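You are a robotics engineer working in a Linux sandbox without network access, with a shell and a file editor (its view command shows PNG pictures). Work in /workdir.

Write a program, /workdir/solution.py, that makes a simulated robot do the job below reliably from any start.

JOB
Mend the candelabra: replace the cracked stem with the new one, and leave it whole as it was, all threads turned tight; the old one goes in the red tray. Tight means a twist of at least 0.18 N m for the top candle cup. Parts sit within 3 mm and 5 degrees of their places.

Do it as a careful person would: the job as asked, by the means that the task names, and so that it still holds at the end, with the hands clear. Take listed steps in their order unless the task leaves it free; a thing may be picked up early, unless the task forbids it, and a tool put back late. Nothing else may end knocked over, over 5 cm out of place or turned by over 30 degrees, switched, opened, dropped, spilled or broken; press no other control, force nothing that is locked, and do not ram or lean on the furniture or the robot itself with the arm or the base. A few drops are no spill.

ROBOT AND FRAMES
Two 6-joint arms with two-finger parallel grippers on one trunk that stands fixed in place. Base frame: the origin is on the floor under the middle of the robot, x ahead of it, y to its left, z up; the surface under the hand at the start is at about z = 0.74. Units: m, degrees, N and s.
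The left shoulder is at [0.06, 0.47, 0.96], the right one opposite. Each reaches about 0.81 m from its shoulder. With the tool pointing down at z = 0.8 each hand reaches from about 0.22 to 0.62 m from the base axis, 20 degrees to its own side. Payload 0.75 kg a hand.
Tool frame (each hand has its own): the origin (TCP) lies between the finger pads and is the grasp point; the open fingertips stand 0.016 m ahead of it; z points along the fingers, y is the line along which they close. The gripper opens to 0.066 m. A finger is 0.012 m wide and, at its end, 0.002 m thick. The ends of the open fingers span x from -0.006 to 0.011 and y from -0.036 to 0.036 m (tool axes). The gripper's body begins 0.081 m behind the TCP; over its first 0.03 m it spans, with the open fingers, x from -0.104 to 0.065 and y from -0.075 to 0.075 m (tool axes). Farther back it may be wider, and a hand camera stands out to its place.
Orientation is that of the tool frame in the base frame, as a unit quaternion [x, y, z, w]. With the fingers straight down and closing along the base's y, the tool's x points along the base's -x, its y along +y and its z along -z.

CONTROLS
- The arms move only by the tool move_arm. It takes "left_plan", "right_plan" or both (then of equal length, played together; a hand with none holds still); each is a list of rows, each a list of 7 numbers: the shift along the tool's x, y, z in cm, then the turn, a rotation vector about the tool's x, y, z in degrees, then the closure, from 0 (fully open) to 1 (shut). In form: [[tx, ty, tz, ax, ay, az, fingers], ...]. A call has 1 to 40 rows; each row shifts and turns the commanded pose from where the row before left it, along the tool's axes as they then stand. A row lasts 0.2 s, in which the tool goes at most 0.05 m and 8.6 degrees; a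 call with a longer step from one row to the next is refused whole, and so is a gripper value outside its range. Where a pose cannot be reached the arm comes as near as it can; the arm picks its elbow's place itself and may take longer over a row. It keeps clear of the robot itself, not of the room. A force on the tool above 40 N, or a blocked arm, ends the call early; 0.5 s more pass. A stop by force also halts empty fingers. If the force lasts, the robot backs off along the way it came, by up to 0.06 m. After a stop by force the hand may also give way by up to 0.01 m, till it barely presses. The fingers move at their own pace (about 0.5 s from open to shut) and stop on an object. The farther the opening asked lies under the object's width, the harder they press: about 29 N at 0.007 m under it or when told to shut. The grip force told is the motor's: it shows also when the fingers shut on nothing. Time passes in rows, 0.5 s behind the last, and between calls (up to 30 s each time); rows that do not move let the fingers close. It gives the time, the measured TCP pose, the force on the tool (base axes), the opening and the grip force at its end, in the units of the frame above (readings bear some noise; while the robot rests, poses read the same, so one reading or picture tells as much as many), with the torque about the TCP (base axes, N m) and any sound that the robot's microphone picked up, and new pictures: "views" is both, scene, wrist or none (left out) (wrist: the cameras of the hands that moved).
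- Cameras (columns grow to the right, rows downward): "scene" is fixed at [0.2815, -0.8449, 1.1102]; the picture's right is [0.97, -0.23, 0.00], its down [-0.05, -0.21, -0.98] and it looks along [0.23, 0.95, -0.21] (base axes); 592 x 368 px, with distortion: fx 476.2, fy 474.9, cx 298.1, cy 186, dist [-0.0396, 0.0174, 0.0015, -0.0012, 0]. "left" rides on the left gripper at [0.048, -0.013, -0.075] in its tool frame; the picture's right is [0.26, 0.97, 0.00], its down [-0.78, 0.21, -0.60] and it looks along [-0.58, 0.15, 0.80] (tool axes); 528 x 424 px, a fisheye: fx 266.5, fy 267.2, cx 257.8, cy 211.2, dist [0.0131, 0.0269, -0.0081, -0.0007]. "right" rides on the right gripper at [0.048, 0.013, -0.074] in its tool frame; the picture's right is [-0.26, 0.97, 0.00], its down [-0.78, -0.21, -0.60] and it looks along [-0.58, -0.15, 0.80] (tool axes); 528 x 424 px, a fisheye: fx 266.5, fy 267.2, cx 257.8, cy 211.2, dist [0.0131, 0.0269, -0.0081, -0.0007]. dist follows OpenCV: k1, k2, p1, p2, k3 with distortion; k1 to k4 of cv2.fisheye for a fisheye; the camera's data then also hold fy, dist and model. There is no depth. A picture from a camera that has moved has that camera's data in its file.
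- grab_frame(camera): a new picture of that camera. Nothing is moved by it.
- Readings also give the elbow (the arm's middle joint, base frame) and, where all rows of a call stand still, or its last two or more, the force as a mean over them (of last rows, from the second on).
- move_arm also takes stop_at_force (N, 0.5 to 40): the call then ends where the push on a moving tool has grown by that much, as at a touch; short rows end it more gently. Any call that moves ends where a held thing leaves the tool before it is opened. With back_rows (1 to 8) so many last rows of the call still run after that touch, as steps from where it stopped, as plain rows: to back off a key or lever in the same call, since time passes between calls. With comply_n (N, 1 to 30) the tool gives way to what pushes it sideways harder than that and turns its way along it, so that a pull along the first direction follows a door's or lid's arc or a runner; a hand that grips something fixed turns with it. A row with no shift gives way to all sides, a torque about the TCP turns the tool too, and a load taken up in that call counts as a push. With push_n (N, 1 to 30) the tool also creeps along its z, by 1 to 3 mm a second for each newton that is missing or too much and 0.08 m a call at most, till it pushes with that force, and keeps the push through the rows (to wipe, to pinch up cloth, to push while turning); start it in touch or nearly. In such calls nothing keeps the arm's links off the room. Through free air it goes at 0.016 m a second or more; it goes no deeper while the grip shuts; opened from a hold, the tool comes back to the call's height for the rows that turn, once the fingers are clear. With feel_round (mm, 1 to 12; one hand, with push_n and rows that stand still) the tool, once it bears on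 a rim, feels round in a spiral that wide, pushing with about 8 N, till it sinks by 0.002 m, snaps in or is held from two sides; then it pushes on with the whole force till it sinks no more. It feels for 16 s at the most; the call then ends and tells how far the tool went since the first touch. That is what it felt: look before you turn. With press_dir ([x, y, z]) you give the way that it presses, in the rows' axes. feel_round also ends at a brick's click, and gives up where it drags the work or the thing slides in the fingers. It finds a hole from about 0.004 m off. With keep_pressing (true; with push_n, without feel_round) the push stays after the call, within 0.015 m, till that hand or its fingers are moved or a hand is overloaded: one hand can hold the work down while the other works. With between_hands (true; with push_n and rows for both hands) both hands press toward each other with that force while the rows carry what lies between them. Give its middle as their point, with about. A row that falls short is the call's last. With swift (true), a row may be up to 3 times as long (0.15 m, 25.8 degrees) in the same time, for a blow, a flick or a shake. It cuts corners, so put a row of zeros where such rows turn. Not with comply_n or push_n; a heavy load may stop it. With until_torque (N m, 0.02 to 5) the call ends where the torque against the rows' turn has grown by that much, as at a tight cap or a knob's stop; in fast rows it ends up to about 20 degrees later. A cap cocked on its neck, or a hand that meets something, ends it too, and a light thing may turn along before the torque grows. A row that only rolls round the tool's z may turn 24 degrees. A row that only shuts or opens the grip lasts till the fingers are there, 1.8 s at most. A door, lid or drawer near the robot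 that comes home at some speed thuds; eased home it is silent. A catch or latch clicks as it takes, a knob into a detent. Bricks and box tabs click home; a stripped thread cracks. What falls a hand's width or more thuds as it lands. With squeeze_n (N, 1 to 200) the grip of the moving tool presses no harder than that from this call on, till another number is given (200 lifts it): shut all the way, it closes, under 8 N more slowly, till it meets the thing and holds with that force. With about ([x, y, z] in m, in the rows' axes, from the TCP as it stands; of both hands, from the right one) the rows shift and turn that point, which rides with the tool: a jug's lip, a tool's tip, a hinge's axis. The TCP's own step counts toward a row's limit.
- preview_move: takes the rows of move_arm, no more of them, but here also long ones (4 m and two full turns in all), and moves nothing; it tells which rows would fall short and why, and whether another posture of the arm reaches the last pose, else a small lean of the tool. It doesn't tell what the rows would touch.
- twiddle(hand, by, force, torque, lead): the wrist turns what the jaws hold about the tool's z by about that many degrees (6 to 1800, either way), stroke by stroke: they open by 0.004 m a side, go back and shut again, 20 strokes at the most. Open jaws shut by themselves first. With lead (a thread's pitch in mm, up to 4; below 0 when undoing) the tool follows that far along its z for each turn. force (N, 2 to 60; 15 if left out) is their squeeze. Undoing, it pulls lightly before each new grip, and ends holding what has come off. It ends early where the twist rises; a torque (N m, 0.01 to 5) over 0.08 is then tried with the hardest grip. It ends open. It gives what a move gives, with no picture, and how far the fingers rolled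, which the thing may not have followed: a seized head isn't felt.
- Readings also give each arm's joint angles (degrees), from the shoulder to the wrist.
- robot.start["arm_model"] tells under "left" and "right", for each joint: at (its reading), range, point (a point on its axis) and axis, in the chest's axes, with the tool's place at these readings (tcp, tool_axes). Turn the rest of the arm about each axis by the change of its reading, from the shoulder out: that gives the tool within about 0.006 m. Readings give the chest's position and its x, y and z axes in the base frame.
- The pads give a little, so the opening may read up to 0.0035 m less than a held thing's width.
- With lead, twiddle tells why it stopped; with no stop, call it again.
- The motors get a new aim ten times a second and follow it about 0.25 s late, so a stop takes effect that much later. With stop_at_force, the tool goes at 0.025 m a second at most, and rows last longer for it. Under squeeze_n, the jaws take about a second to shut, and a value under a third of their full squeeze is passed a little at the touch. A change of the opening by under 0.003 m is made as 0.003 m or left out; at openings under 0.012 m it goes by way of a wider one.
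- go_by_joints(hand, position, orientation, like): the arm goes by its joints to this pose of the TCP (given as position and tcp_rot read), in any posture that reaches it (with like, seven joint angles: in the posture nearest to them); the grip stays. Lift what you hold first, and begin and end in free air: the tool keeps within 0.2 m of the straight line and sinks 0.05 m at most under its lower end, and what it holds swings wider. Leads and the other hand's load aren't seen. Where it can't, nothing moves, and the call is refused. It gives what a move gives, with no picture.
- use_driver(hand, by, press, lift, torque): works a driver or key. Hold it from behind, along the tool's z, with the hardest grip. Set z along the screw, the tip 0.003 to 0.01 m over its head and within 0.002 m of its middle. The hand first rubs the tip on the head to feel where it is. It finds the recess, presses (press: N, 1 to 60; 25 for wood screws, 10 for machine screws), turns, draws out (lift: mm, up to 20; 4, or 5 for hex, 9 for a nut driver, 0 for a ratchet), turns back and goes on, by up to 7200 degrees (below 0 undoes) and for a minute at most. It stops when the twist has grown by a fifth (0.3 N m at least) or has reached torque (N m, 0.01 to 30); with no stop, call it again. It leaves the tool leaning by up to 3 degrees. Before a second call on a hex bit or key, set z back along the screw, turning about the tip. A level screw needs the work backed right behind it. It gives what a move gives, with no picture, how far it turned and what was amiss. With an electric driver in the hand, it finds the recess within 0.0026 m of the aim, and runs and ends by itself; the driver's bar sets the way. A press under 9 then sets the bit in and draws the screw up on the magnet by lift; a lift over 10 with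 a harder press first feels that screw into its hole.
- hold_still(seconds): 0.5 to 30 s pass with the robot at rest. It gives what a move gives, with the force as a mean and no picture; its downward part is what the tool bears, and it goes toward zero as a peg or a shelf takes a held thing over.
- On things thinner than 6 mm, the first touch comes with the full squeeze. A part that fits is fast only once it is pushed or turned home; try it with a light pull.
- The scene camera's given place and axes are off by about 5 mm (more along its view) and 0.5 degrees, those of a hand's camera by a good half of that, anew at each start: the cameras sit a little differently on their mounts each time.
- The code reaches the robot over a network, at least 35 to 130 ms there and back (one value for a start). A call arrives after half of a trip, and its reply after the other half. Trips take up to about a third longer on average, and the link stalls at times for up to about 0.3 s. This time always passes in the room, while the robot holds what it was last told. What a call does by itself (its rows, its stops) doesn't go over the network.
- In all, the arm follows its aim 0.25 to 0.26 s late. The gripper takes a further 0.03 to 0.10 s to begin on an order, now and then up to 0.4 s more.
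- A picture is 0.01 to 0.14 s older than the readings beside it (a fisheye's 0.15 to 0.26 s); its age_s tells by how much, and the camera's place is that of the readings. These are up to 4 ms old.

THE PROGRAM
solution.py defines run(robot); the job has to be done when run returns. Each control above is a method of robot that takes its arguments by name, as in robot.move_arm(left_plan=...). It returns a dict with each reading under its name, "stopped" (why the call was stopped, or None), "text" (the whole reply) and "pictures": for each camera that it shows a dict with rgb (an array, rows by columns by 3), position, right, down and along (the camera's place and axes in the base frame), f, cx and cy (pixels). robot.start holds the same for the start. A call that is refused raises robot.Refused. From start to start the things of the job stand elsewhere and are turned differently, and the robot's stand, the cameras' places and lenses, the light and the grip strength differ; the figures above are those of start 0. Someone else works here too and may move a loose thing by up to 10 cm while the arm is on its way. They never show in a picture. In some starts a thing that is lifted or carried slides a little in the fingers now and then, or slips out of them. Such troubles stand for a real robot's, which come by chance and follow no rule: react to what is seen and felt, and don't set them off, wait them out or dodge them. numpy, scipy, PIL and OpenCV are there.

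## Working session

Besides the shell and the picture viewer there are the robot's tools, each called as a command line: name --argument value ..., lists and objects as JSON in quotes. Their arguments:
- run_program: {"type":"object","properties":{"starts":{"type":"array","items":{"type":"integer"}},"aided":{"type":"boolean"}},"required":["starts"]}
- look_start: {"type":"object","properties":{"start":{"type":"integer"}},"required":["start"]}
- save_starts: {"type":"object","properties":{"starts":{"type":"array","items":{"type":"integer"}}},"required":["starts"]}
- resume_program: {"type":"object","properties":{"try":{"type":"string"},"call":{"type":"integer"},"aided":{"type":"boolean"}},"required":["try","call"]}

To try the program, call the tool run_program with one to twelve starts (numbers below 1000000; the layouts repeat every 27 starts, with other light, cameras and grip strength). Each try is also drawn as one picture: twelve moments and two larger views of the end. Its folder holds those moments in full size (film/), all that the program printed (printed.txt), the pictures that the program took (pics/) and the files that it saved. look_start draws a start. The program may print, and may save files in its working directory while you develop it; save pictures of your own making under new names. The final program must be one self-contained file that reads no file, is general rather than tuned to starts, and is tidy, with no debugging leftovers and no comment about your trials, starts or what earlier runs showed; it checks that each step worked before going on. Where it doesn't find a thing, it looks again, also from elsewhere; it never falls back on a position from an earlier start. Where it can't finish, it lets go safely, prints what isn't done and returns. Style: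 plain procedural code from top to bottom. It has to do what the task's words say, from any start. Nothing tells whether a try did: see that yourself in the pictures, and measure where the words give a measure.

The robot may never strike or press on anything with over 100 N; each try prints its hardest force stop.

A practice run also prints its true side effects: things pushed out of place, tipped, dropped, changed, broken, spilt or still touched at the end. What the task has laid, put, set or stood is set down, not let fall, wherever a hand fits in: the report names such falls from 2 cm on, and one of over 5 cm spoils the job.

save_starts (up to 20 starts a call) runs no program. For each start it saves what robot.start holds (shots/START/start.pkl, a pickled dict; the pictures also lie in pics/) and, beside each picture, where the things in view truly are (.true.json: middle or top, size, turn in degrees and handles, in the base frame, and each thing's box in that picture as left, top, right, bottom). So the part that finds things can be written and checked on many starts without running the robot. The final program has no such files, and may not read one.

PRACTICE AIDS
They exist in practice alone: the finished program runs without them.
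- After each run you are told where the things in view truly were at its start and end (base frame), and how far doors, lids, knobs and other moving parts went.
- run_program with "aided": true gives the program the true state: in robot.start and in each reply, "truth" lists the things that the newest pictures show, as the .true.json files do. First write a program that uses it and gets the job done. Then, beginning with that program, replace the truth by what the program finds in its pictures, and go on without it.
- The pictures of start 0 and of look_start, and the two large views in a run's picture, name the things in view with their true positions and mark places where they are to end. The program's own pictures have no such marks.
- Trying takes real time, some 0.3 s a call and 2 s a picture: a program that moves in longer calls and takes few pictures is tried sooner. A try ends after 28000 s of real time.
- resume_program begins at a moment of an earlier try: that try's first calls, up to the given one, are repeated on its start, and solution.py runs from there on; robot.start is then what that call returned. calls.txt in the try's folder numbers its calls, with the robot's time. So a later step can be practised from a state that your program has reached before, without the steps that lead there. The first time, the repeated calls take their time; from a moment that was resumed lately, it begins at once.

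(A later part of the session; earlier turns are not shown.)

```bash
cd /workdir; cat src/a_arm.py
```

```text
from types import SimpleNamespace as Record

import cv2
import numpy as np
from scipy.optimize import least_squares
from scipy.spatial import ConvexHull
from scipy.spatial.transform import Rotation


class GiveUp(Exception):
    """The job cannot be finished."""


class Setback(Exception):
    """A step went wrong and may be tried again."""


# ---------------------------------------------------------------- geometry

UP = np.array([0.0, 0.0, 1.0])
FLAT = np.array([1.0, 1.0, 0.0])
UPRIGHT = np.eye(3)
MM = 0.001
DEG = np.pi / 180


def norm(v):
    return np.linalg.norm(v, axis=-1)


def unit(v):
    return v / (norm(v)[..., None] + 1e-12)


def rot_x(a):
    return np.array([[1, 0, 0], [0, np.cos(a), -np.sin(a)], [0, np.sin(a), np.cos(a)]])


def rot_y(a):
    return np.array([[np.cos(a), 0, np.sin(a)], [0, 1, 0], [-np.sin(a), 0, np.cos(a)]])


def rot_z(a):
    return np.array([[np.cos(a), -np.sin(a), 0], [np.sin(a), np.cos(a), 0], [0, 0, 1]])


def turned(vector):
    return Rotation.from_rotvec(vector).as_matrix()


def turn_of(rot):
    return Rotation.from_matrix(rot).as_rotvec()


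def heading(angle):
    return np.array([np.cos(angle), np.sin(angle), 0.0])


def bearing(v):
    return np.arctan2(v[1], v[0])


def wrapped(angle, period=2 * np.pi):
    return (angle + period / 2) % period - period / 2


def at_height(pos, z):
    return np.array([pos[0], pos[1], z])


# ---------------------------------------------------------------- kinematics

UPPER_ARM = np.array([0.0596, 0.0, 0.30])
FOREARM = 0.30
HAND = 0.1997
WRIST_REACH = 0.584
JOINTS = [0, 1, 3, 4, 5, 6]
JOINT_SIGNS = {"left": np.array([-1, 1, 1, -1, 1, -1]), "right": np.ones(6)}


def chain(arm, q):
    """TCP pose at joint angles q, and a point on and the direction of each joint axis."""
    upper = rot_z(q[0]) @ rot_y(q[1])
    elbow = arm.shoulder + upper @ UPPER_ARM
    fore = upper @ rot_y(q[2] - np.pi / 2) @ rot_x(q[3])
    wrist = elbow + FOREARM * fore[:, 0]
    hand = fore @ rot_y(q[4]) @ rot_x(q[5])
    points = np.array([arm.shoulder, arm.shoulder, elbow, wrist, wrist, wrist])
    axes = np.array([UP, upper[:, 1], upper[:, 1], fore[:, 0], fore[:, 1], hand[:, 0]])
    return wrist + HAND * hand[:, 0], hand @ rot_y(np.pi / 2), points, axes


def joints_near(arm, pos, rot, seed, damping=0.008, rounds=3):
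    """Joint angles near the seed for a TCP pose, by damped least squares."""
    q = seed.copy()
    weight = np.array([1, 1, 1, 0.12, 0.12, 0.12])
    for _ in range(rounds):
        tcp, axes_now, points, axes = chain(arm, q)
        slope = np.hstack([np.cross(axes, tcp - points), axes]) * weight
        miss = np.r_[pos - tcp, turn_of(rot @ axes_now.T)] * weight
        q += np.linalg.solve(slope @ slope.T + damping ** 2 * np.eye(6), slope @ miss + damping ** 2 * (seed - q))
    return q


def stretch(arm, pos, rot):
    """Distance from shoulder to wrist that a TCP pose needs."""
    return norm(pos - HAND * rot[:, 2] - arm.shoulder)


def joints_for(arm, pos, rot):
    """Elbow-up joint angles for a TCP pose."""
    wrist = pos - HAND * rot[:, 2] - arm.shoulder
    span, upper, bend = norm(wrist), norm(UPPER_ARM), np.arctan2(UPPER_ARM[0], UPPER_ARM[2])
    at_shoulder = np.arccos(np.clip((upper ** 2 + span ** 2 - FOREARM ** 2) / (2 * upper * span), -1, 1))
    at_elbow = np.arccos(np.clip((upper ** 2 + FOREARM ** 2 - span ** 2) / (2 * upper * FOREARM), -1, 1))
    shoulder = np.pi / 2 - bend - np.arcsin(wrist[2] / span) - at_shoulder
    elbow = np.pi + bend - at_elbow
    rest = (rot_z(bearing(wrist)) @ rot_y(shoulder + elbow - np.pi / 2)).T @ rot @ rot_y(-np.pi / 2)
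    usual = 0.4 * arm.posture[3]
    twist = usual + wrapped(np.arctan2(rest[1, 0], -rest[2, 0]) - usual, np.pi)
    rest = rot_x(twist).T @ rest
    return np.array([bearing(wrist), shoulder, elbow, twist,
                     np.arctan2(-rest[2, 0], rest[0, 0]), np.arctan2(-rest[1, 2], rest[1, 1])])


def facing(arm, pos, pitch, roll=0.0):
    """Tool axes that point away from the shoulder and pitch below level."""
    return rot_z(bearing(pos - arm.shoulder)) @ rot_y(np.pi / 2 + pitch) @ rot_z(roll)


def pose_for(arm, place, rot, point=np.zeros(3)):
    """The TCP pose that puts a point of the tool frame at a place, leaning the tool if the reach demands it."""
    sideways = np.cross(unit((place - arm.shoulder) * FLAT), UP)
    for lean in np.arange(0, 45, 0.2) * DEG:
        leant = turned(lean * sideways) @ rot
        if stretch(arm, place - leant @ point, leant) <= WRIST_REACH:
            return place - leant @ point, leant
    raise GiveUp("a place is out of the %s arm's reach" % arm.name)


# ---------------------------------------------------------------- moving

OPENING = 0.066
SAG = 1.55 * DEG  # of a joint, for each metre of lever


def read_pose(reply, name):
    return np.array(reply[name + "_position"]), Rotation.from_quat(reply[name + "_tcp_rot"]).as_matrix()


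def new_arm(robot, name):
    """What is known of one arm; the joint offsets and the camera's mount are calibrated later."""
    start, picture = robot.start, robot.start["pictures"][name]
    pos, rot = read_pose(start, name)
    camera = Rotation.from_matrix(np.column_stack([picture[k] for k in ("right", "down", "along")])).as_matrix()
    arm = Record(robot=robot, name=name, offset=np.zeros(6), closure=0.0, held=None,
                 shoulder=np.add(start["arm_model"][name]["point"][1], start["chest position"]),
                 eye=rot.T @ (picture["position"] - pos), eye_rot=rot.T @ camera)
    take_readings(arm, start)
    reckon_aim(arm)
    return arm


def take_readings(arm, reply):
    """Update the joint readings and the corrected TCP pose of an arm."""
    coarse = np.array(reply[arm.name + "_joint angles"])[JOINTS] * JOINT_SIGNS[arm.name] * DEG
    arm.q = joints_near(arm, *read_pose(reply, arm.name), coarse, damping=0.15, rounds=1)
    arm.pos, arm.rot = chain(arm, arm.q + arm.offset)[:2]
    arm.gap = reply[arm.name + "_finger_gap"]
    arm.force = np.array(reply.get(arm.name + "_mean force", reply[arm.name + "_force"]))
    arm.torque = np.array(reply[arm.name + "_torque"])


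def reckon_aim(arm):
    """Estimate from the readings where the joints are commanded to be."""
    arm.trim, arm.posture = np.zeros((2, 6)), arm.q + arm.offset
    arm.aim = arm.q + friction_lead(arm, arm.posture, np.zeros(6))


def rows_between(arm, before, aim):
    """Rows of move_arm that take the commanded pose from one set of joint aims to the next."""
    (pos, rot), (new_pos, new_rot) = chain(arm, before)[:2], chain(arm, aim)[:2]
    shift, turn = 100 * rot.T @ (new_pos - pos), turn_of(rot.T @ new_rot) / DEG
    only_rolls = np.array_equal(before[:5], aim[:5])
    if norm(shift) > 4.9 or norm(turn) > (23.5 if only_rolls else 8.5):
        return rows_between(arm, before, (before + aim) / 2) + rows_between(arm, (before + aim) / 2, aim)
    return [np.r_[shift, turn, arm.closure].round(5).tolist()]


def send(arm, aims, **options):
    """Play joint aims with move_arm, and make sure that the arm got through with what it holds."""
    rows = [row for before, aim in zip([arm.aim, *aims], aims) for row in rows_between(arm, before, aim)]
    arm.aim = aims[-1]
    for first in range(0, len(rows), 40):
        reply = arm.robot.move_arm(**{arm.name + "_plan": rows[first:first + 40]}, **options)
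        take_readings(arm, reply)
        if reply["stopped"]:
            reckon_aim(arm)
            raise Setback("the %s arm was stopped: %s" % (arm.name, reply["stopped"]))
    if arm.held and arm.gap < 0.6 * arm.held.width:
        raise Setback("the %s slipped out" % arm.held.name)


def friction_lead(arm, q, way):
    """How far each joint's aim must be ahead to move it the given way (+1, -1, or 0 to rest)."""
    tcp, _, points, axes = chain(arm, q)
    elbow, wrist, tip = (np.array([points[2], points[3], tcp]) - arm.shoulder) @ heading(q[0])
    lever = 0.75 * wrist + 0.25 * tip
    band = np.array([0.14, 1.7 * lever + 0.5 * elbow, 0.24 + 0.9 * (lever - elbow), 0.08, 0.05 + 1.7 * abs(tip - wrist), 0.1]) * DEG
    sag = np.cross(axes, tcp - points) @ UP * SAG
    return sag + way * band + (1 + way) / 2 * arm.trim[0] + (1 - way) / 2 * arm.trim[1]


def follow(arm, path, learn=True):
    """Follow true joint angles from path[0] on, leading each joint by its friction, then let the joints rest."""
    aims, way = [], np.zeros(6)
    moves = np.ptp(path, axis=0) > 0.04 * DEG
    for before, q in zip(path, path[1:]):
        way = np.sign(q - before) * moves
        aims.append(q - arm.offset + friction_lead(arm, q, way))
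    aims += [aims[-1], path[-1] - arm.offset + friction_lead(arm, path[-1], 0 * way)]
    if min(path[0][4], path[-1][4]) < 10 * DEG and max(path[0][4], path[-1][4]) > -10 * DEG and len(path) > 3:
        aims += aims[-1:] * 4  # the hand sways for a while after the wrist has passed through straight
    arm.posture = path[-1]
    send(arm, aims)
    if learn:
        miss = np.clip(path[-1] - posture_now(arm), -0.6 * DEG, 0.6 * DEG)
        arm.trim = np.clip(arm.trim + miss * moves * (0.35 + 0.25 * np.array([way, -way])), -1.5 * DEG, 1.5 * DEG)


def posture_now(arm):
    return joints_near(arm, arm.pos, arm.rot, arm.posture)


def glide(arm, pos, rot, step=0.035, learn=True):
    """Move the TCP to a pose, at most step far in each row."""
    first = posture_now(arm)
    start, start_rot = arm.pos, chain(arm, arm.posture)[1]
    sweep = wrapped(bearing(pos - arm.shoulder) - bearing(start - arm.shoulder))
    turn = norm(turn_of(rot @ start_rot.T))
    last = joints_for(arm, pos, rot)
    if turn < 5 * DEG and max(abs(first[4]), abs(last[4])) < 45 * DEG and abs(first[3]) < 25 * DEG:
        last = joints_near(arm, pos, rot, np.r_[last[:3], first[3], last[4], first[5]])
    count = int(max(norm(pos - start) / step, turn / (6 * DEG), abs(last - first).max() / (7 * DEG))) + 1
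    path = [first]
    for part in np.arange(1, count + 1) / count:
        seed = first + part * (last - first)
        between = (1 - part) * (start - arm.shoulder) + part * rot_z(-sweep) @ (pos - arm.shoulder)
        axes = rot_z(part * sweep) @ start_rot
        axes = turned(part * turn_of(rot @ (rot_z(sweep) @ start_rot).T)) @ axes if turn < 5 * DEG else chain(arm, seed)[1]
        path.append(joints_near(arm, arm.shoulder + rot_z(part * sweep) @ between, axes, seed))
    follow(arm, path, learn)


def nudge(arm, shift, learn=True):
    """Shift the TCP a little with the three big joints alone."""
    first = posture_now(arm)
    tcp, _, points, axes = chain(arm, first)
    slope = np.cross(axes, tcp - points)[:3]
    change = np.linalg.solve(slope @ slope.T + 1e-4 * np.eye(3), slope @ shift)
    first[3:] = arm.posture[3:]
    follow(arm, [first, first + np.r_[change, 0, 0, 0]], learn)


def settle(arm, pos, within, height_within=2 * MM, tries=5):
    """Nudge the TCP until it reads close enough to pos."""
    for _ in range(tries):
        miss = pos - arm.pos
        if norm(miss * FLAT) < within and abs(miss[2]) < height_within:
            return
        nudge(arm, miss)


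def set_gap(arm, gap, squeeze=200):
    arm.closure = float(np.clip(1 - gap / OPENING, 0, 1))
    send(arm, [arm.aim], squeeze_n=squeeze)
```

```bash
cd /workdir; cat src/b_vision.py
```

```text
# ---------------------------------------------------------------- shapes (in mm, as unions of convex pieces)

def solid(points, colour):
    points = np.array(points, float) * MM
    return Record(points=points, planes=np.unique(ConvexHull(points).equations.round(5), axis=0), colour=colour,
                  thickness=np.ptp(points, axis=0).min())


def lathed(profile, colour, sides=36, x=0.0):
    """A solid of revolution from (radius, height) pairs."""
    angles = np.arange(sides) * 2 * np.pi / sides
    return solid([(x + r * np.cos(a), r * np.sin(a), z) for r, z in profile for a in angles], colour)


def tube(a, b, radius):
    """A brass tube between two (x, z) points."""
    ball = [radius * rot_z(i * np.pi / 4) @ rot_y(j * np.pi / 4) @ UP for i in range(8) for j in range(5)]
    return solid([point + (x, 0, z) for x, z in (a, b) for point in ball], "brass")


def branch(side):
    """One arm of the arm piece with its saucer and candle cup."""
    bends = [(side * x, z) for x, z in [(13, 12.4), (35.5, 12.5), (50.6, 4.5), (68.8, 4.5), (73.7, 10), (76, 19)]]
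    profiles = [[(20.7, 21.2), (21, 23.3)], [(14.2, 23.3), (14.2, 44)], [(14.2, 44), (15.5, 47.7)]]
    return [lathed(profile, "brass", 24, 76 * side) for profile in profiles] + [tube(a, b, 4) for a, b in zip(bends, bends[1:])]


def placed(shape, pos, rot=UPRIGHT):
    """A shape moved to a pose."""
    result = []
    for piece in shape:
        normals = piece.planes[:, :3] @ rot.T
        result.append(Record(points=piece.points @ rot.T + pos, colour=piece.colour, thickness=piece.thickness,
                             planes=np.column_stack([normals, piece.planes[:, 3] - normals @ pos])))
    return result


TABLE = 0.74
ROD_HEIGHT = 185 * MM
FOOT = [lathed([(57.6, 0), (58, 1.4), (58, 3.5), (57.6, 6), (44, 12), (22, 19)], "brass", 48),
        lathed([(14.4, 22), (16.3, 25), (16.1, 28)], "brass")]
ROD = [lathed([(3.7, 28), (3.7, 171)], "steel", 24), lathed([(4, 171), (4, 183), (2.6, 185)], "steel", 24)]
STEM = [lathed([(11.6, 0), (22.1, 12), (24.8, 18), (26.1, 25), (26.1, 40), (24.5, 47), (21.9, 52), (11.3, 65)], "blue")]
COLLAR = [lathed([(15.6, 0), (17.7, 1.5), (17.7, 12.5), (15.8, 14)], "brass")]
ARMS = [lathed([(12.9, 0), (14.9, 2), (14.9, 22), (12.9, 24)], "brass")] + branch(1) + branch(-1)
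BALL = [lathed([(10.2, 0), (16.2, 4.5), (19.2, 10), (19.9, 16), (19, 22), (15.6, 27.5), (9.8, 32)], "white")]
PAN = [lathed([(25.8, 0), (27.8, 1.2), (27.8, 10.8), (25.8, 12)], "brass", 12)]
CUP = [lathed([(10.6, 0), (12.1, 1.2), (12.1, 12)], "brass"),
       lathed([(12.1, 12), (14.1, 14), (14.1, 33)], "brass"),
       lathed([(14.1, 33), (15.3, 36)], "brass")]
TRAY = [solid([(x + r * np.cos(a), y + r * np.sin(a), z) for x in (-48, 48) for y in (-48, 48)
               for r, z in ((10, 0), (12, 24)) for a in np.arange(16) * np.pi / 8], "red")]
FINGER_END = np.array([(-1.2, 0, 16), (5.8, 0.1, 16.4), (-1, 2, 16), (8.9, 0.3, 16.7),
                       (-26.1, 6.8, -54), (17.1, 3.2, -32), (18.7, 21.3, -32), (-12, 22, -54)])
FINGER_ROOT = np.array([(17, 3, -32), (19, 22, -32), (30, 4, -46), (30, 36, -46), (30, 4, -62), (30, 36, -62),
                        (-26, 7, -54), (-26, 30, -62)])
FINGERS = {side: [solid(points * (1, side, 1), "dark") for points in (FINGER_END, FINGER_ROOT)] for side in (1, -1)}


# ---------------------------------------------------------------- pictures

def look(arm):
    """A picture of the arm's camera with what is needed to measure in it."""
    picture = arm.robot.grab_frame(camera=arm.name)["pictures"][arm.name]
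    return as_view(arm, picture)


def as_view(arm, picture):
    rgb = picture["rgb"].astype(np.float32)
    rgb *= 150 / max(np.percentile(rgb[::4, ::4, 1], 75), 10)
    smooth = cv2.GaussianBlur(rgb, (0, 0), 0.6)
    opponent = smooth @ np.array([[1, 1, 1], [1.5, -1.5, 0], [1.2, 1.2, -2.4]], np.float32).T / 3
    view = Record(arm=arm, q=arm.q.copy(), gap=arm.gap, picture=picture, smooth=smooth, opponent=opponent, maps={})
    place_camera(view)
    return view


def place_camera(view):
    """Work out where the camera and the fingers were, by the arm's present calibration."""
    arm = view.arm
    view.tcp, view.tool = chain(arm, view.q + arm.offset)[:2]
    view.pos, view.rot = view.tcp + view.tool @ arm.eye, view.tool @ arm.eye_rot
    view.fingers = fingers_at(view.tcp, view.tool, view.gap)


def fingers_at(pos, rot, gap):
    return [piece for side in (1, -1) for piece in placed(FINGERS[side], pos + side * gap / 2 * rot[:, 1], rot)]


def fisheye_gain(picture, angle):
    k, square = picture["dist"], angle * angle
    return 1 + square * (k[0] + square * (k[1] + square * (k[2] + square * k[3])))


def project(view, points):
    """Pixels of points in the base frame."""
    picture, local = view.picture, (points - view.pos) @ view.rot
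    off_axis = np.hypot(local[..., 0], local[..., 1]) + 1e-12
    angle = np.minimum(np.arctan2(off_axis, local[..., 2]), 1.6)
    scale = angle * fisheye_gain(picture, angle) / off_axis
    return local[..., :2] * scale[..., None] * (picture["f"], picture["fy"]) + (picture["cx"], picture["cy"])


def camera_rays(picture, pixels):
    """Unit rays of pixels in the camera's own axes."""
    flat = (pixels - (picture["cx"], picture["cy"])) / (picture["f"], picture["fy"])
    angle = bent = norm(flat) + 1e-12
    for _ in range(8):
        angle = bent / fisheye_gain(picture, angle)
    return np.concatenate([flat * (np.sin(angle) / bent)[..., None], np.cos(angle)[..., None]], axis=-1)


def in_picture(view, pixels):
    rows, columns = view.smooth.shape[:2]
    centred = norm(pixels - (view.picture["cx"], view.picture["cy"])) < 1.08 * view.picture["f"]
    return centred & (pixels > 4).all(-1) & (pixels < (columns - 5, rows - 5)).all(-1)


def sample(image, pixels):
    """Image values at a 2-D array of pixels."""
    return cv2.remap(image, pixels.astype(np.float32), None, cv2.INTER_LINEAR, borderMode=cv2.BORDER_REPLICATE)


def tints(view):
    """Log ratios red to green and green to blue of each pixel."""
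    logs = np.log(cv2.GaussianBlur(view.smooth, (0, 0), 0.8) + 6)
    return logs[..., :2] - logs[..., 1:]


def colour_map(view, colour):
    """How well each pixel fits a colour, from 0 to 1, judged against the table's tint."""
    if colour not in view.maps:
        def above(value, edge, width):
            return np.clip(0.5 + (value - edge) / width, 0, 1)
        red, yellow = np.moveaxis(tints(view) - view.arm.table_tint, -1, 0)
        light = view.smooth.max(axis=2)
        if colour == "brass":
            fit = above(yellow, 0.3, 0.3) * above(-red, -0.55, 0.2)
        elif colour == "blue":
            fit = above(-yellow, 0.55, 0.25)
        elif colour == "red":
            fit = above(red, 0.45, 0.2) * above(-yellow, -0.1, 0.2)
        elif colour == "wood":
            fit = above(-abs(red), -0.1, 0.06) * above(-abs(yellow - 0.03), -0.15, 0.08) * above(light, 70, 20)
        elif colour == "dark":
            fit = above(-light, -70, 30)
        else:
            fit = above(-red - yellow, 0.12, 0.12) * above(yellow, -0.55, 0.2) * above(light, 45, 30)
        view.maps[colour] = fit.astype(np.float32)
    return view.maps[colour]


def edge_map(view):
    """Edge direction of each pixel as a doubled-angle vector, near length 1 on a clear edge."""
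    if "edges" not in view.maps:
        gx, gy = (cv2.Sobel(view.opponent, cv2.CV_32F, *order, scale=1 / 8) for order in ((1, 0), (0, 1)))
        xx, yy, xy = (cv2.GaussianBlur((a * b).sum(axis=2), (0, 0), 0.9) for a, b in ((gx, gx), (gy, gy), (gx, gy)))
        view.maps["edges"] = np.dstack([xx - yy, 2 * xy]) / (xx + yy + 12)[..., None]
    return view.maps["edges"]


# ---------------------------------------------------------------- fitting shapes to pictures

def hidden(eye, points, piece, margin):
    """Which points lie in or behind a convex piece, seen from the eye."""
    middle = piece.points.mean(axis=0)
    result = norm(np.cross(unit(points - eye), middle - eye)) < norm(piece.points - middle).max() + margin
    rate = (points[result] - eye) @ piece.planes[:, :3].T + 1e-15
    crossing = -(piece.planes[:, :3] @ eye + piece.planes[:, 3] - margin) / rate
    enters = np.where(rate < 0, crossing, 0).max(axis=1, initial=0)
    result[result] = enters < np.where(rate > 0, crossing, 1).min(axis=1, initial=1)
    return result


def outline(view, shape, blockers=(), spacing=2.5):
    """Visible silhouette of a placed shape: points, their pixels, outward normals, and the colours a step inward."""
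    points, tangents, owner = [], [], []
    for index, piece in enumerate(shape):
        rays = piece.points - view.pos
        ahead = unit(rays.mean(axis=0))
        right = unit(np.cross(view.rot[:, 1], ahead))
        flat = rays @ np.column_stack([right, np.cross(ahead, right)]) / np.maximum(rays @ ahead, MM)[:, None]
        loop = cv2.convexHull((1000 * flat).astype(np.float32), returnPoints=False).ravel()
        loop = np.r_[loop, loop[0]]
        length = np.r_[0, np.cumsum(norm(np.diff(unit(rays[loop]), axis=0)))] * view.picture["f"]
        part, side = np.modf(np.interp(np.arange(spacing / 2, length[-1], spacing), length, np.arange(len(loop))))
        a, b = piece.points[loop[side.astype(int)]], piece.points[loop[side.astype(int) + 1]]
        points.append(a + (b - a) * part[:, None])
        tangents.append(unit(b - a))
        owner.append(np.full(len(a), index))
    points, tangents, owner = map(np.concatenate, (points, tangents, owner))
    pixels = project(view, points)
    normals = unit(project(view, points + 1e-5 * tangents) - pixels)[:, ::-1] * (1, -1)
    seen = in_picture(view, pixels) & (norm(points - view.pos) > 52 * MM)
    for index, piece in enumerate(shape):
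        seen &= (owner == index) | ~hidden(view.pos, points, piece, 0.4 * MM)
    for piece in [*blockers, *view.fingers]:
        seen &= ~hidden(view.pos, points, piece, 1 * MM)
    colours = np.array([piece.colour for piece in shape])[owner]
    widths = np.array([piece.thickness for piece in shape])[owner] * view.picture["f"] / norm(points - view.pos)
    inward = -normals * np.maximum(2.5, 0.12 * widths)[:, None]
    return Record(points=points[seen], pixels=pixels[seen], normals=normals[seen], colours=colours[seen], inward=inward[seen])


def match_scores(view, line, shifts):
    """How well an outline fits the picture's edges and colours at each of some shifts."""
    if len(line.points) < 12:
        return np.zeros(len(shifts))
    pixels = project(view, line.points + shifts[:, None])
    nx, ny = line.normals.T
    edge = (sample(edge_map(view), pixels) * np.column_stack([nx * nx - ny * ny, 2 * nx * ny])).sum(axis=2)
    inside = np.zeros_like(edge)
    for colour in set(line.colours):
        own = line.colours == colour
        inside[:, own] = sample(colour_map(view, colour), pixels[:, own] + line.inward[own])
    return ((np.maximum(edge, -0.2) * (0.3 + 0.5 * inside) + 0.2 * inside) * in_picture(view, pixels)).mean(axis=1)


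def score_at(view, shape, pos, rot, blockers=()):
    return match_scores(view, outline(view, placed(shape, pos, rot), blockers), np.zeros((1, 3)))[0]


def edge_offsets(view, line, reach):
    """For each outline point, the distance in pixels along its normal to the best edge, and that edge's weight."""
    steps = np.arange(-reach - 1, reach + 1.01, 0.5)
    across = line.pixels[:, None] + line.normals[:, None] * steps[:, None]
    along = (line.normals[:, ::-1] * (1, -1))[:, None]
    profile = sum(sample(view.opponent, across + k * along) for k in (-1.2, 0, 1.2)) / 3
    slope = norm(profile[:, 2:] - profile[:, :-2])
    before, here, after = slope[:, :-2], slope[:, 1:-1], slope[:, 2:]
    peak = (here >= before) & (here > after)
    best = np.arange(len(peak)), (peak * np.sqrt(here) / (1 + (steps[2:-2] / reach) ** 2)).argmax(axis=1)
    between = (after - before)[best] / np.maximum((2 * here - before - after)[best], 1e-6)
    return steps[2:-2][best[1]] + 0.25 * np.clip(between, -1, 1), peak[best] * np.clip((here[best] - 1.5) / 4, 0, 1)


def refine(views, shape, pos, rot, slack, blockers=(), reaches=(4, 3, 2, 2, 2)):
    """Pull a shape's pose onto the edges in the views; slack holds its expected error in shift and turn."""
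    moved = np.zeros(6)
    prior = 1 / np.square(slack)
    for reach in reaches:
        normal, pull, support = np.diag(prior), -prior * moved, []
        for view in views:
            line = outline(view, placed(shape, pos, rot), blockers)
            if len(line.points) < 12:
                continue
            offset, weight = edge_offsets(view, line, reach)
            slope = ((project(view, line.points + 1e-5 * np.eye(3)[:, None]) - line.pixels) * line.normals).sum(2).T / 1e-5
            slope = np.hstack([slope, np.cross(line.points - pos, slope)])
            support.extend(weight * (abs(offset) < 1))
            weight = weight / (1 + (offset / (0.4 * reach)) ** 2) ** 2
            normal += slope.T @ (slope * weight[:, None])
            pull += slope.T @ (offset * weight)
        change = np.linalg.solve(normal, pull)
        moved += change
        pos, rot = pos + change[:3], turned(change[3:]) @ rot
    score = np.mean([score_at(view, shape, pos, rot, blockers) for view in views])
    return Record(pos=pos, rot=rot, score=score, support=np.mean(support) if support else 0.0, count=len(support))


def best_shift(view, shape, pos, rot, span, rise, blockers):
    """The shift of a shape, within span sideways and rise in height, at which it fits the view best."""
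    line = outline(view, placed(shape, pos, rot), blockers, spacing=4)
    if len(line.points) < 12:
        return 0.0, pos
    middle = line.points.mean(axis=0)
    distance, ahead = norm(middle - view.pos), unit(middle - view.pos)
    across = unit(np.cross(ahead, UP))
    pitch = 1.8 * distance / view.picture["f"]
    deep = pitch * distance / norm(np.cross(line.points - middle, ahead)).max()
    extent = np.hypot(span, rise)
    ticks = [size * np.arange(-int(extent / size), int(extent / size) + 1) for size in (pitch, pitch, min(deep, 2 * rise))]
    shifts = np.stack(np.meshgrid(*ticks), axis=-1).reshape(-1, 3) @ np.array([across, np.cross(across, ahead), ahead])
    shifts = shifts[(norm(shifts * FLAT) <= span) & (abs(shifts[:, 2]) <= rise)]
    scores = np.concatenate([match_scores(view, line, shifts[k:k + 2000]) for k in range(0, len(shifts), 2000)])
    return scores.max(), pos + shifts[scores.argmax()]


def locate(view, shape, pos, rots=(UPRIGHT,), span=8 * MM, rise=3 * MM, lean=0.3 * DEG, blockers=()):
    """Find a shape near a pose; rots lists the orientations to try."""
    def best_of(pos, rots, span, rise):
        return max([(*best_shift(view, shape, pos, rot, span, rise, blockers), rot) for rot in rots], key=lambda trial: trial[0])[1:]
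    pos, rot = best_of(pos, rots, span, rise)
    if len(rots) > 1:
        pos, rot = best_of(pos, [rot_z(angle * DEG) @ rot for angle in range(-3, 4)], 4 * MM, 3 * MM)
    return refine([view], shape, pos, rot, [span, span, rise, lean, lean, 5 * DEG], blockers)


# ---------------------------------------------------------------- calibration

def calibrate_mount(arm, views):
    """Find where the camera sits on the hand from the outline of the fingers."""
    steady = as_view(arm, dict(views[0].picture, rgb=np.max([view.smooth for view in views], axis=0)))
    steady.pos, steady.rot, steady.fingers = arm.eye, arm.eye_rot, []
    fingers = fingers_at(np.zeros(3), UPRIGHT, views[0].gap)
    ends, roots = fingers[::2], placed(fingers[1::2], 4 * MM * UP)
    _, shift = best_shift(steady, ends, np.zeros(3), UPRIGHT, 12 * MM, 10 * MM, roots)
    fit = refine([steady], ends, shift, UPRIGHT, [3 * MM] * 3 + [0.25 * DEG] * 3, placed(roots, shift))
    if fit.support < 0.6:
        raise GiveUp("the %s camera does not show its fingers" % arm.name)
    arm.eye, arm.eye_rot = fit.rot.T @ (arm.eye - fit.pos), fit.rot.T @ arm.eye_rot


def features(view):
    """Rays and descriptors of the distinct spots of the room in a view."""
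    dark = cv2.morphologyEx((view.smooth.max(axis=2) < 65).astype(np.uint8), cv2.MORPH_OPEN, np.ones((5, 5)))
    grey = np.clip(view.smooth.mean(axis=2), 0, 255).astype(np.uint8)
    spots, marks = cv2.SIFT_create(900, contrastThreshold=0.015).detectAndCompute(grey, 1 - cv2.dilate(dark, np.ones((13, 13))))
    if len(spots) < 2:
        return np.zeros((2, 3)), np.zeros((2, 128))
    rays = camera_rays(view.picture, np.array([spot.pt for spot in spots]) - 0.25)
    return rays, np.sqrt(marks / marks.sum(axis=1, keepdims=True))


def shared_rays(one, other):
    """Rays of the spots that two views both show."""
    distance = 2 - 2 * one[1] @ other[1].T
    order = np.argsort(distance, axis=1)
    index, first, second = np.arange(len(distance)), order[:, 0], order[:, 1]
    clear = (distance[index, first] < 0.6 * distance[index, second]) & (distance.argmin(axis=0)[first] == index)
    a, b = one[0][clear], other[0][first[clear]]
    if len(a) < 15:
        return a[:0], b[:0]
    _, agree = cv2.findEssentialMat(a[:, :2] / a[:, 2:], b[:, :2] / b[:, 2:], np.eye(3), cv2.RANSAC, 0.999, 0.005)
    agree = np.zeros(len(a), bool) if agree is None or agree.sum() < 14 else agree.ravel() > 0
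    return a[agree], b[agree]


def calibrate_joints(arms, views, sightings=()):
    """Find the joint offsets at which rays to the same spots meet and all sightings of one upright thing agree.

    A sighting is (view, shape, fit). Returns the share of rays that meet, and the thing's place.
    """
    for view in views:
        if "spots" not in view.maps:
            view.maps["spots"] = features(view)
    pairs = [(i, j, *shared_rays(views[i].maps["spots"], views[j].maps["spots"])) for i in range(len(views)) for j in range(i)]
    one, other = (np.concatenate([np.full(len(pair[2]), pair[k]) for pair in pairs]) for k in (0, 1))
    rays_one, rays_other = (np.concatenate([pair[k] for pair in pairs]) for k in (2, 3))
    traces = []
    for view, shape, fit in sightings:
        line = outline(view, placed(shape, fit.pos, fit.rot), spacing=4)
        traces.append((view, (line.points - fit.pos) @ fit.rot @ rot_z(-bearing(fit.rot[:, 0])), line))

    def camera(view, x):
        first = 0 if view.arm is arms[0] else 6
        pos, rot = chain(view.arm, view.q + x[first:first + 6] * DEG)[:2]
        return Record(picture=view.picture, pos=pos + rot @ view.arm.eye, rot=rot @ view.arm.eye_rot)

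    def misses(x):
        cameras = [camera(view, x) for view in views]
        eyes, axes = np.array([c.pos for c in cameras]), np.array([c.rot for c in cameras])
        base = unit(eyes[one] - eyes[other])
        a, b = np.einsum("nij,nj->ni", axes[one], rays_one), np.einsum("nij,nj->ni", axes[other], rays_other)
        gap = (np.cross(a, b) * base).sum(axis=1) / np.hypot(norm(np.cross(a, base)), norm(np.cross(b, base)))
        off_line = [((project(camera(view, x), points + x[12:] * MM) - line.pixels) * line.normals).sum(axis=1) / 2
                    for view, points, line in traces]
        return np.concatenate([gap * views[0].picture["f"], *off_line])

    def costs(x, scale):
        miss = misses(x)
        return np.r_[np.sign(miss) * np.sqrt(np.log1p((miss / scale) ** 2)), x[:12] / 3, (x[14] - TABLE / MM) / 0.5]

    place = np.median([fit.pos for _, _, fit in sightings], axis=0) if sightings else TABLE * UP
    x = np.r_[arms[0].offset / DEG, arms[1].offset / DEG, place / MM]
    for scale in (8, 2, 0.7):
        x = least_squares(costs, x, args=(scale,), ftol=1e-4).x
    for arm, offset in zip(arms, x[:12].reshape(2, 6) * DEG):
        arm.posture, arm.offset = arm.posture + offset - arm.offset, offset
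        arm.pos, arm.rot = chain(arm, arm.q + offset)[:2]
    for view in views:
        place_camera(view)
    return np.sum(abs(misses(x)[:len(one)]) < 1) / max(len(one), 200), x[12:] * MM
```

```bash
cd /workdir; cat src/c_survey.py
```

```text
# ---------------------------------------------------------------- finding things on the table

CELL = 5 * MM
GRID = np.stack(np.meshgrid(np.arange(0.05, 0.8, CELL), np.arange(-0.5, 0.7, CELL), [TABLE], indexing="ij"), -1)[:, :, 0]
GOOD_FIT = 0.42


def colour_votes(views, colour, points):
    """For each view: how well the points fit a colour, and how surely the view shows them."""
    pixels = [project(view, points) for view in views]
    shown = [in_picture(v, p) * (1 - sample(colour_map(v, "dark"), p)) for v, p in zip(views, pixels)]
    return np.array([sample(colour_map(v, colour), p) for v, p in zip(views, pixels)]), np.array(shown)


def likely_places(views, shape, allowed, count=5):
    """Places on the table where the shape's colours stand out from their surroundings."""
    match = np.zeros(GRID.shape[:2])
    for piece in shape:
        fit, shown = colour_votes(views, piece.colour, GRID + piece.points.mean(axis=0) * UP)
        share = (fit * shown).sum(axis=0) / (shown.sum(axis=0) + 0.3)
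        size = np.ptp(piece.points[:, 0]) / CELL
        match += cv2.GaussianBlur(share, (0, 0), 0.25 * size) - cv2.GaussianBlur(share, (0, 0), 0.7 * size)
    places = []
    while len(places) < count and (match * allowed).max() > 0.04 * len(shape):
        places.append(GRID.reshape(-1, 3)[(match * allowed).argmax()])
        allowed = allowed & (norm(GRID - places[-1]) > 0.03)
    return places


def best_views(views, shape, pos, count):
    """The views that show most of a shape's outline at a place."""
    return sorted(views, key=lambda view: -len(outline(view, placed(shape, pos), spacing=6).points))[:count]


def search(views, shape, allowed, rots=(UPRIGHT,)):
    """Find an upright shape anywhere on the allowed cells of the table, or return None."""
    found, best = None, GOOD_FIT
    for place in likely_places(views, shape, allowed):
        fits = [locate(view, shape, place, rots, 22 * MM, 10 * MM) for view in best_views(views, shape, place, 3)]
        fits.sort(key=lambda fit: -fit.score)
        score = np.mean([fit.score for fit in fits[:2]])
        if score > best:
            found, best = fits[0], score
    return found


def away_from(places, distance):
    """The cells of the table that are farther than a distance from all of some places."""
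    return np.all([norm((GRID - place) * FLAT) > distance for place in places], axis=0)


def clear_room(views):
    """Distance of each cell from anything but bare table: for things to stand on, and for the hand to pass over."""
    fit, shown = colour_votes(views, "wood", GRID)
    bare = cv2.medianBlur((((fit * shown) > 0.6).sum(axis=0) >= 2).astype(np.uint8), 3)
    passable = bare.copy()
    passable[:np.argmax(bare.mean(axis=1) > 0.5 * bare.mean(axis=1).max()) + 3] = 1
    return [cv2.distanceTransform(mask, cv2.DIST_L2, 5) * CELL for mask in (bare, passable)]


# ---------------------------------------------------------------- the first look round

# Radius from the shoulder, bearing, height and pitch of the hand.
LOOKOUTS = {"right": [(0.44, 66, 1.06, 76), (0.46, 52, 1.02, 46), (0.40, 28, 1.06, 66)],
            "left": [(0.36, -62, 1.06, 72), (0.40, -20, 1.06, 78), (0.36, -5, 1.04, 55), (0.34, -42, 1.02, 48)]}
COLUMN = FOOT + [piece for shape, seat in ((STEM, 28), (COLLAR, 93), (BALL, 131), (PAN, 163), (CUP, 175))
                 for piece in placed(shape, seat * MM * UP)]


def go_to_lookout(arm, radius, angle, height, pitch):
    pos = at_height(arm.shoulder + radius * heading(angle * DEG), height)
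    glide(arm, pos, facing(arm, pos, pitch * DEG))


def stand_back(arm):
    rise(arm)
    go_to_lookout(arm, *LOOKOUTS[arm.name][2])


def look_round(arm, aside=0):
    """Views of the table from the arm's lookouts, moved outward and up by aside."""
    views = []
    for radius, angle, height, pitch in LOOKOUTS[arm.name]:
        go_to_lookout(arm, radius + aside, angle, height + aside, pitch)
        views.append(look(arm))
    return views


def learn_table_tint(arm, views):
    middle = GRID[50:110, 60:160]
    arm.table_tint = np.median(np.concatenate([sample(tints(view), project(view, middle))[in_picture(view, project(view, middle))]
                                               for view in views]), axis=0)


def close_ups(arm, foot):
    views = []
    for back, height, pitch in ((0.17, 0.93, 25), (0.09, 1.0, 62)):
        radius = min(norm((foot - arm.shoulder) * FLAT) - back, 0.53 + HAND * np.cos(pitch * DEG))
        go_to_lookout(arm, max(radius, 0.27), bearing(foot - arm.shoulder) / DEG, height if radius > 0.27 else 1.04, pitch)
        views.append(look(arm))
    return views


def new_part(name, shape, seat, width, pitch, height, pad, period=0):
    """A part that sits seat mm up the rod and looks the same when turned by its period.

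    It is gripped at a pitch, with the tool's point pad at a height on its axis.
    """
    return Record(name=name, shape=shape, seat=seat * MM, width=width * MM, pitch=pitch * DEG,
                  height=height * MM, pad=np.array(pad) * MM, period=period * DEG, pos=None, rot=UPRIGHT, mounted=True)


def new_job(robot):
    job = Record(left=new_arm(robot, "left"), right=new_arm(robot, "right"), spread=None,
                 old=new_part("cracked stem", STEM, 28, 51, 25, 33, (3, 0, 5)),
                 new=new_part("new stem", STEM, 28, 51, 25, 33, (3, 0, 5)),
                 collar=new_part("collar", COLLAR, 93, 35.4, 72, 6, (3, 0, 13)),
                 branches=new_part("arm piece", ARMS, 107, 29.6, 74, 11, (3, 0, 10), 180),
                 ball=new_part("ball", BALL, 131, 39.8, 72, 16, (3, 0, 6)),
                 pan=new_part("drip pan", PAN, 163, 54.5, 72, 6, (3, 0, 13), 30),
                 cup=new_part("candle cup", CUP, 175, 28.5, 72, 16, (1.5, 0, 8)))
    job.parts = [job.old, job.new, job.collar, job.branches, job.ball, job.pan, job.cup]
    job.new.mounted = False
    return job


def search_round(arms, views, shape, name, allowed, rots=(UPRIGHT,)):
    """Search the views for a thing; where it isn't found, look round from elsewhere."""
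    for aside in (0.04, -0.02, None):
        fit = search(views, shape, allowed, rots)
        if fit:
            return Record(pos=at_height(fit.pos, TABLE), rot=fit.rot)
        if aside is not None:
            views = [view for arm in arms for view in look_round(arm, aside)]
    raise GiveUp("the %s is nowhere to be seen" % name)


def survey(job):
    """Calibrate both arms and find the candelabra, the new stem, the tray and the free table."""
    arms, views = [job.left, job.right], []
    for arm in reversed(arms):
        own = [as_view(arm, arm.robot.start["pictures"][arm.name])] + look_round(arm)
        learn_table_tint(arm, own)
        calibrate_mount(arm, own)
        views += own
    calibrate_joints(arms, views)
    job.foot = search_round(arms, views, COLUMN, "candelabra", GRID[..., 0] > 0).pos
    views += close_ups(job.right, job.foot)
    stand_back(job.right)
    views += close_ups(job.left, job.foot)
    for span in (25 * MM, 10 * MM):
        sightings = [(view, COLUMN, locate(view, COLUMN, job.foot, span=span, rise=span / 2, lean=2 * DEG)) for view in views]
        share, job.foot = calibrate_joints(arms, views, [s for s in sightings if s[2].score > GOOD_FIT])
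    if share < 0.5:
        raise GiveUp("the arms' readings cannot be matched with their pictures")
    yaws = [rot_z(angle * DEG) for angle in range(0, 180, 3)]
    hub = job.foot + job.branches.seat * UP
    job.branches.rot = max(yaws, key=lambda rot: sum(score_at(view, ARMS, hub, rot) for view in views[-4:]))
    job.new.pos = search_round(arms, views, STEM, job.new.name, away_from([job.foot], 0.07)).pos
    job.tray = search_round(arms, views, TRAY, "tray", away_from([job.foot], 0.07), yaws[:30:3])
    job.room, job.headroom = clear_room(views)


# ---------------------------------------------------------------- choosing where to set parts down

# The hand seen from above, as discs: distance outward from the TCP, and radius.
STEEP_HAND = [(-0.08, 0.055), (-0.02, 0.085), (0.06, 0.045)]
LOW_HAND = [(-0.07, 0.08), (-0.12, 0.08), (-0.2, 0.055)]
RIGHT_PITCH = 45 * DEG


def hand_discs(arm, pos, hand):
    return [(pos + along * unit((pos - arm.shoulder) * FLAT), radius) for along, radius in hand]


def part_discs(part, pos, lengthwise):
    if part.shape is ARMS:
        return [(pos + along * lengthwise, 0.022) for along in (-0.076, -0.038, 0, 0.038, 0.076)]
    return [(pos, part.width / 2)]


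def clearance(discs, others):
    return np.min([norm((a - b) * FLAT) - r - s for a, r in discs for b, s in others], axis=0)


def clearance_on(room, discs):
    return np.min([sample(room, ((pos - GRID[0, 0]) / CELL)[..., 1::-1]) - radius for pos, radius in discs], axis=0)


def best_place(job, margins):
    """The cell whose smallest margin is the widest; among ample ones, one near the candelabra."""
    margin = np.min(margins, axis=0)
    if margin.max() < -0.015:
        raise GiveUp("there is no room on the table")
    return GRID.reshape(-1, 3)[(np.minimum(margin, 0.025) - 0.02 * norm(GRID - job.foot)).argmax()]


def plan_places(job):
    """Choose the place where stems change hands, and one for each part that is still on the rod."""
    left, right = job.left, job.right
    radius, outward = norm((GRID - left.shoulder) * FLAT), unit((GRID - left.shoulder) * FLAT)
    tall = [(job.foot, 0.015), (job.new.pos, 0.015)]
    standing = [disc for part in job.parts if not part.mounted for disc in part_discs(part, part.pos, part.rot[:, 0])]
    low_hands = hand_discs(left, GRID, LOW_HAND) + hand_discs(right, GRID, LOW_HAND[:2])
    job.relay = best_place(job, [radius - 0.34, 0.64 - radius, 0.71 - norm((GRID - right.shoulder) * FLAT),
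                                 job.room - 0.045, clearance_on(job.headroom, low_hands[:3]),
                                 clearance(low_hands + hand_discs(left, GRID, STEEP_HAND), tall),
                                 clearance(low_hands, standing)])
    kept_free = (hand_discs(left, job.relay, LOW_HAND + [(0, 0.05)]) + hand_discs(right, job.relay, [(-0.08, 0.06)])
                 + hand_discs(left, job.foot, LOW_HAND[:2]))
    for part in (job.branches, job.collar, job.cup, job.ball, job.pan):
        if part is job.cup and job.branches.mounted:
            tall += part_discs(job.branches, job.foot, job.branches.rot[:, 0])
        if part.mounted:
            discs = part_discs(part, GRID, outward)
            part.place = best_place(job, [radius - 0.25, 0.57 + HAND * np.cos(part.pitch) - radius,
                                          job.room - 0.045, clearance_on(job.room, discs) - 0.01,
                                          clearance(discs, kept_free), clearance(discs + [(GRID, 0.045)], standing),
                                          clearance(hand_discs(left, GRID, STEEP_HAND), tall)])
            standing += part_discs(part, part.place, unit((part.place - left.shoulder) * FLAT))
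```

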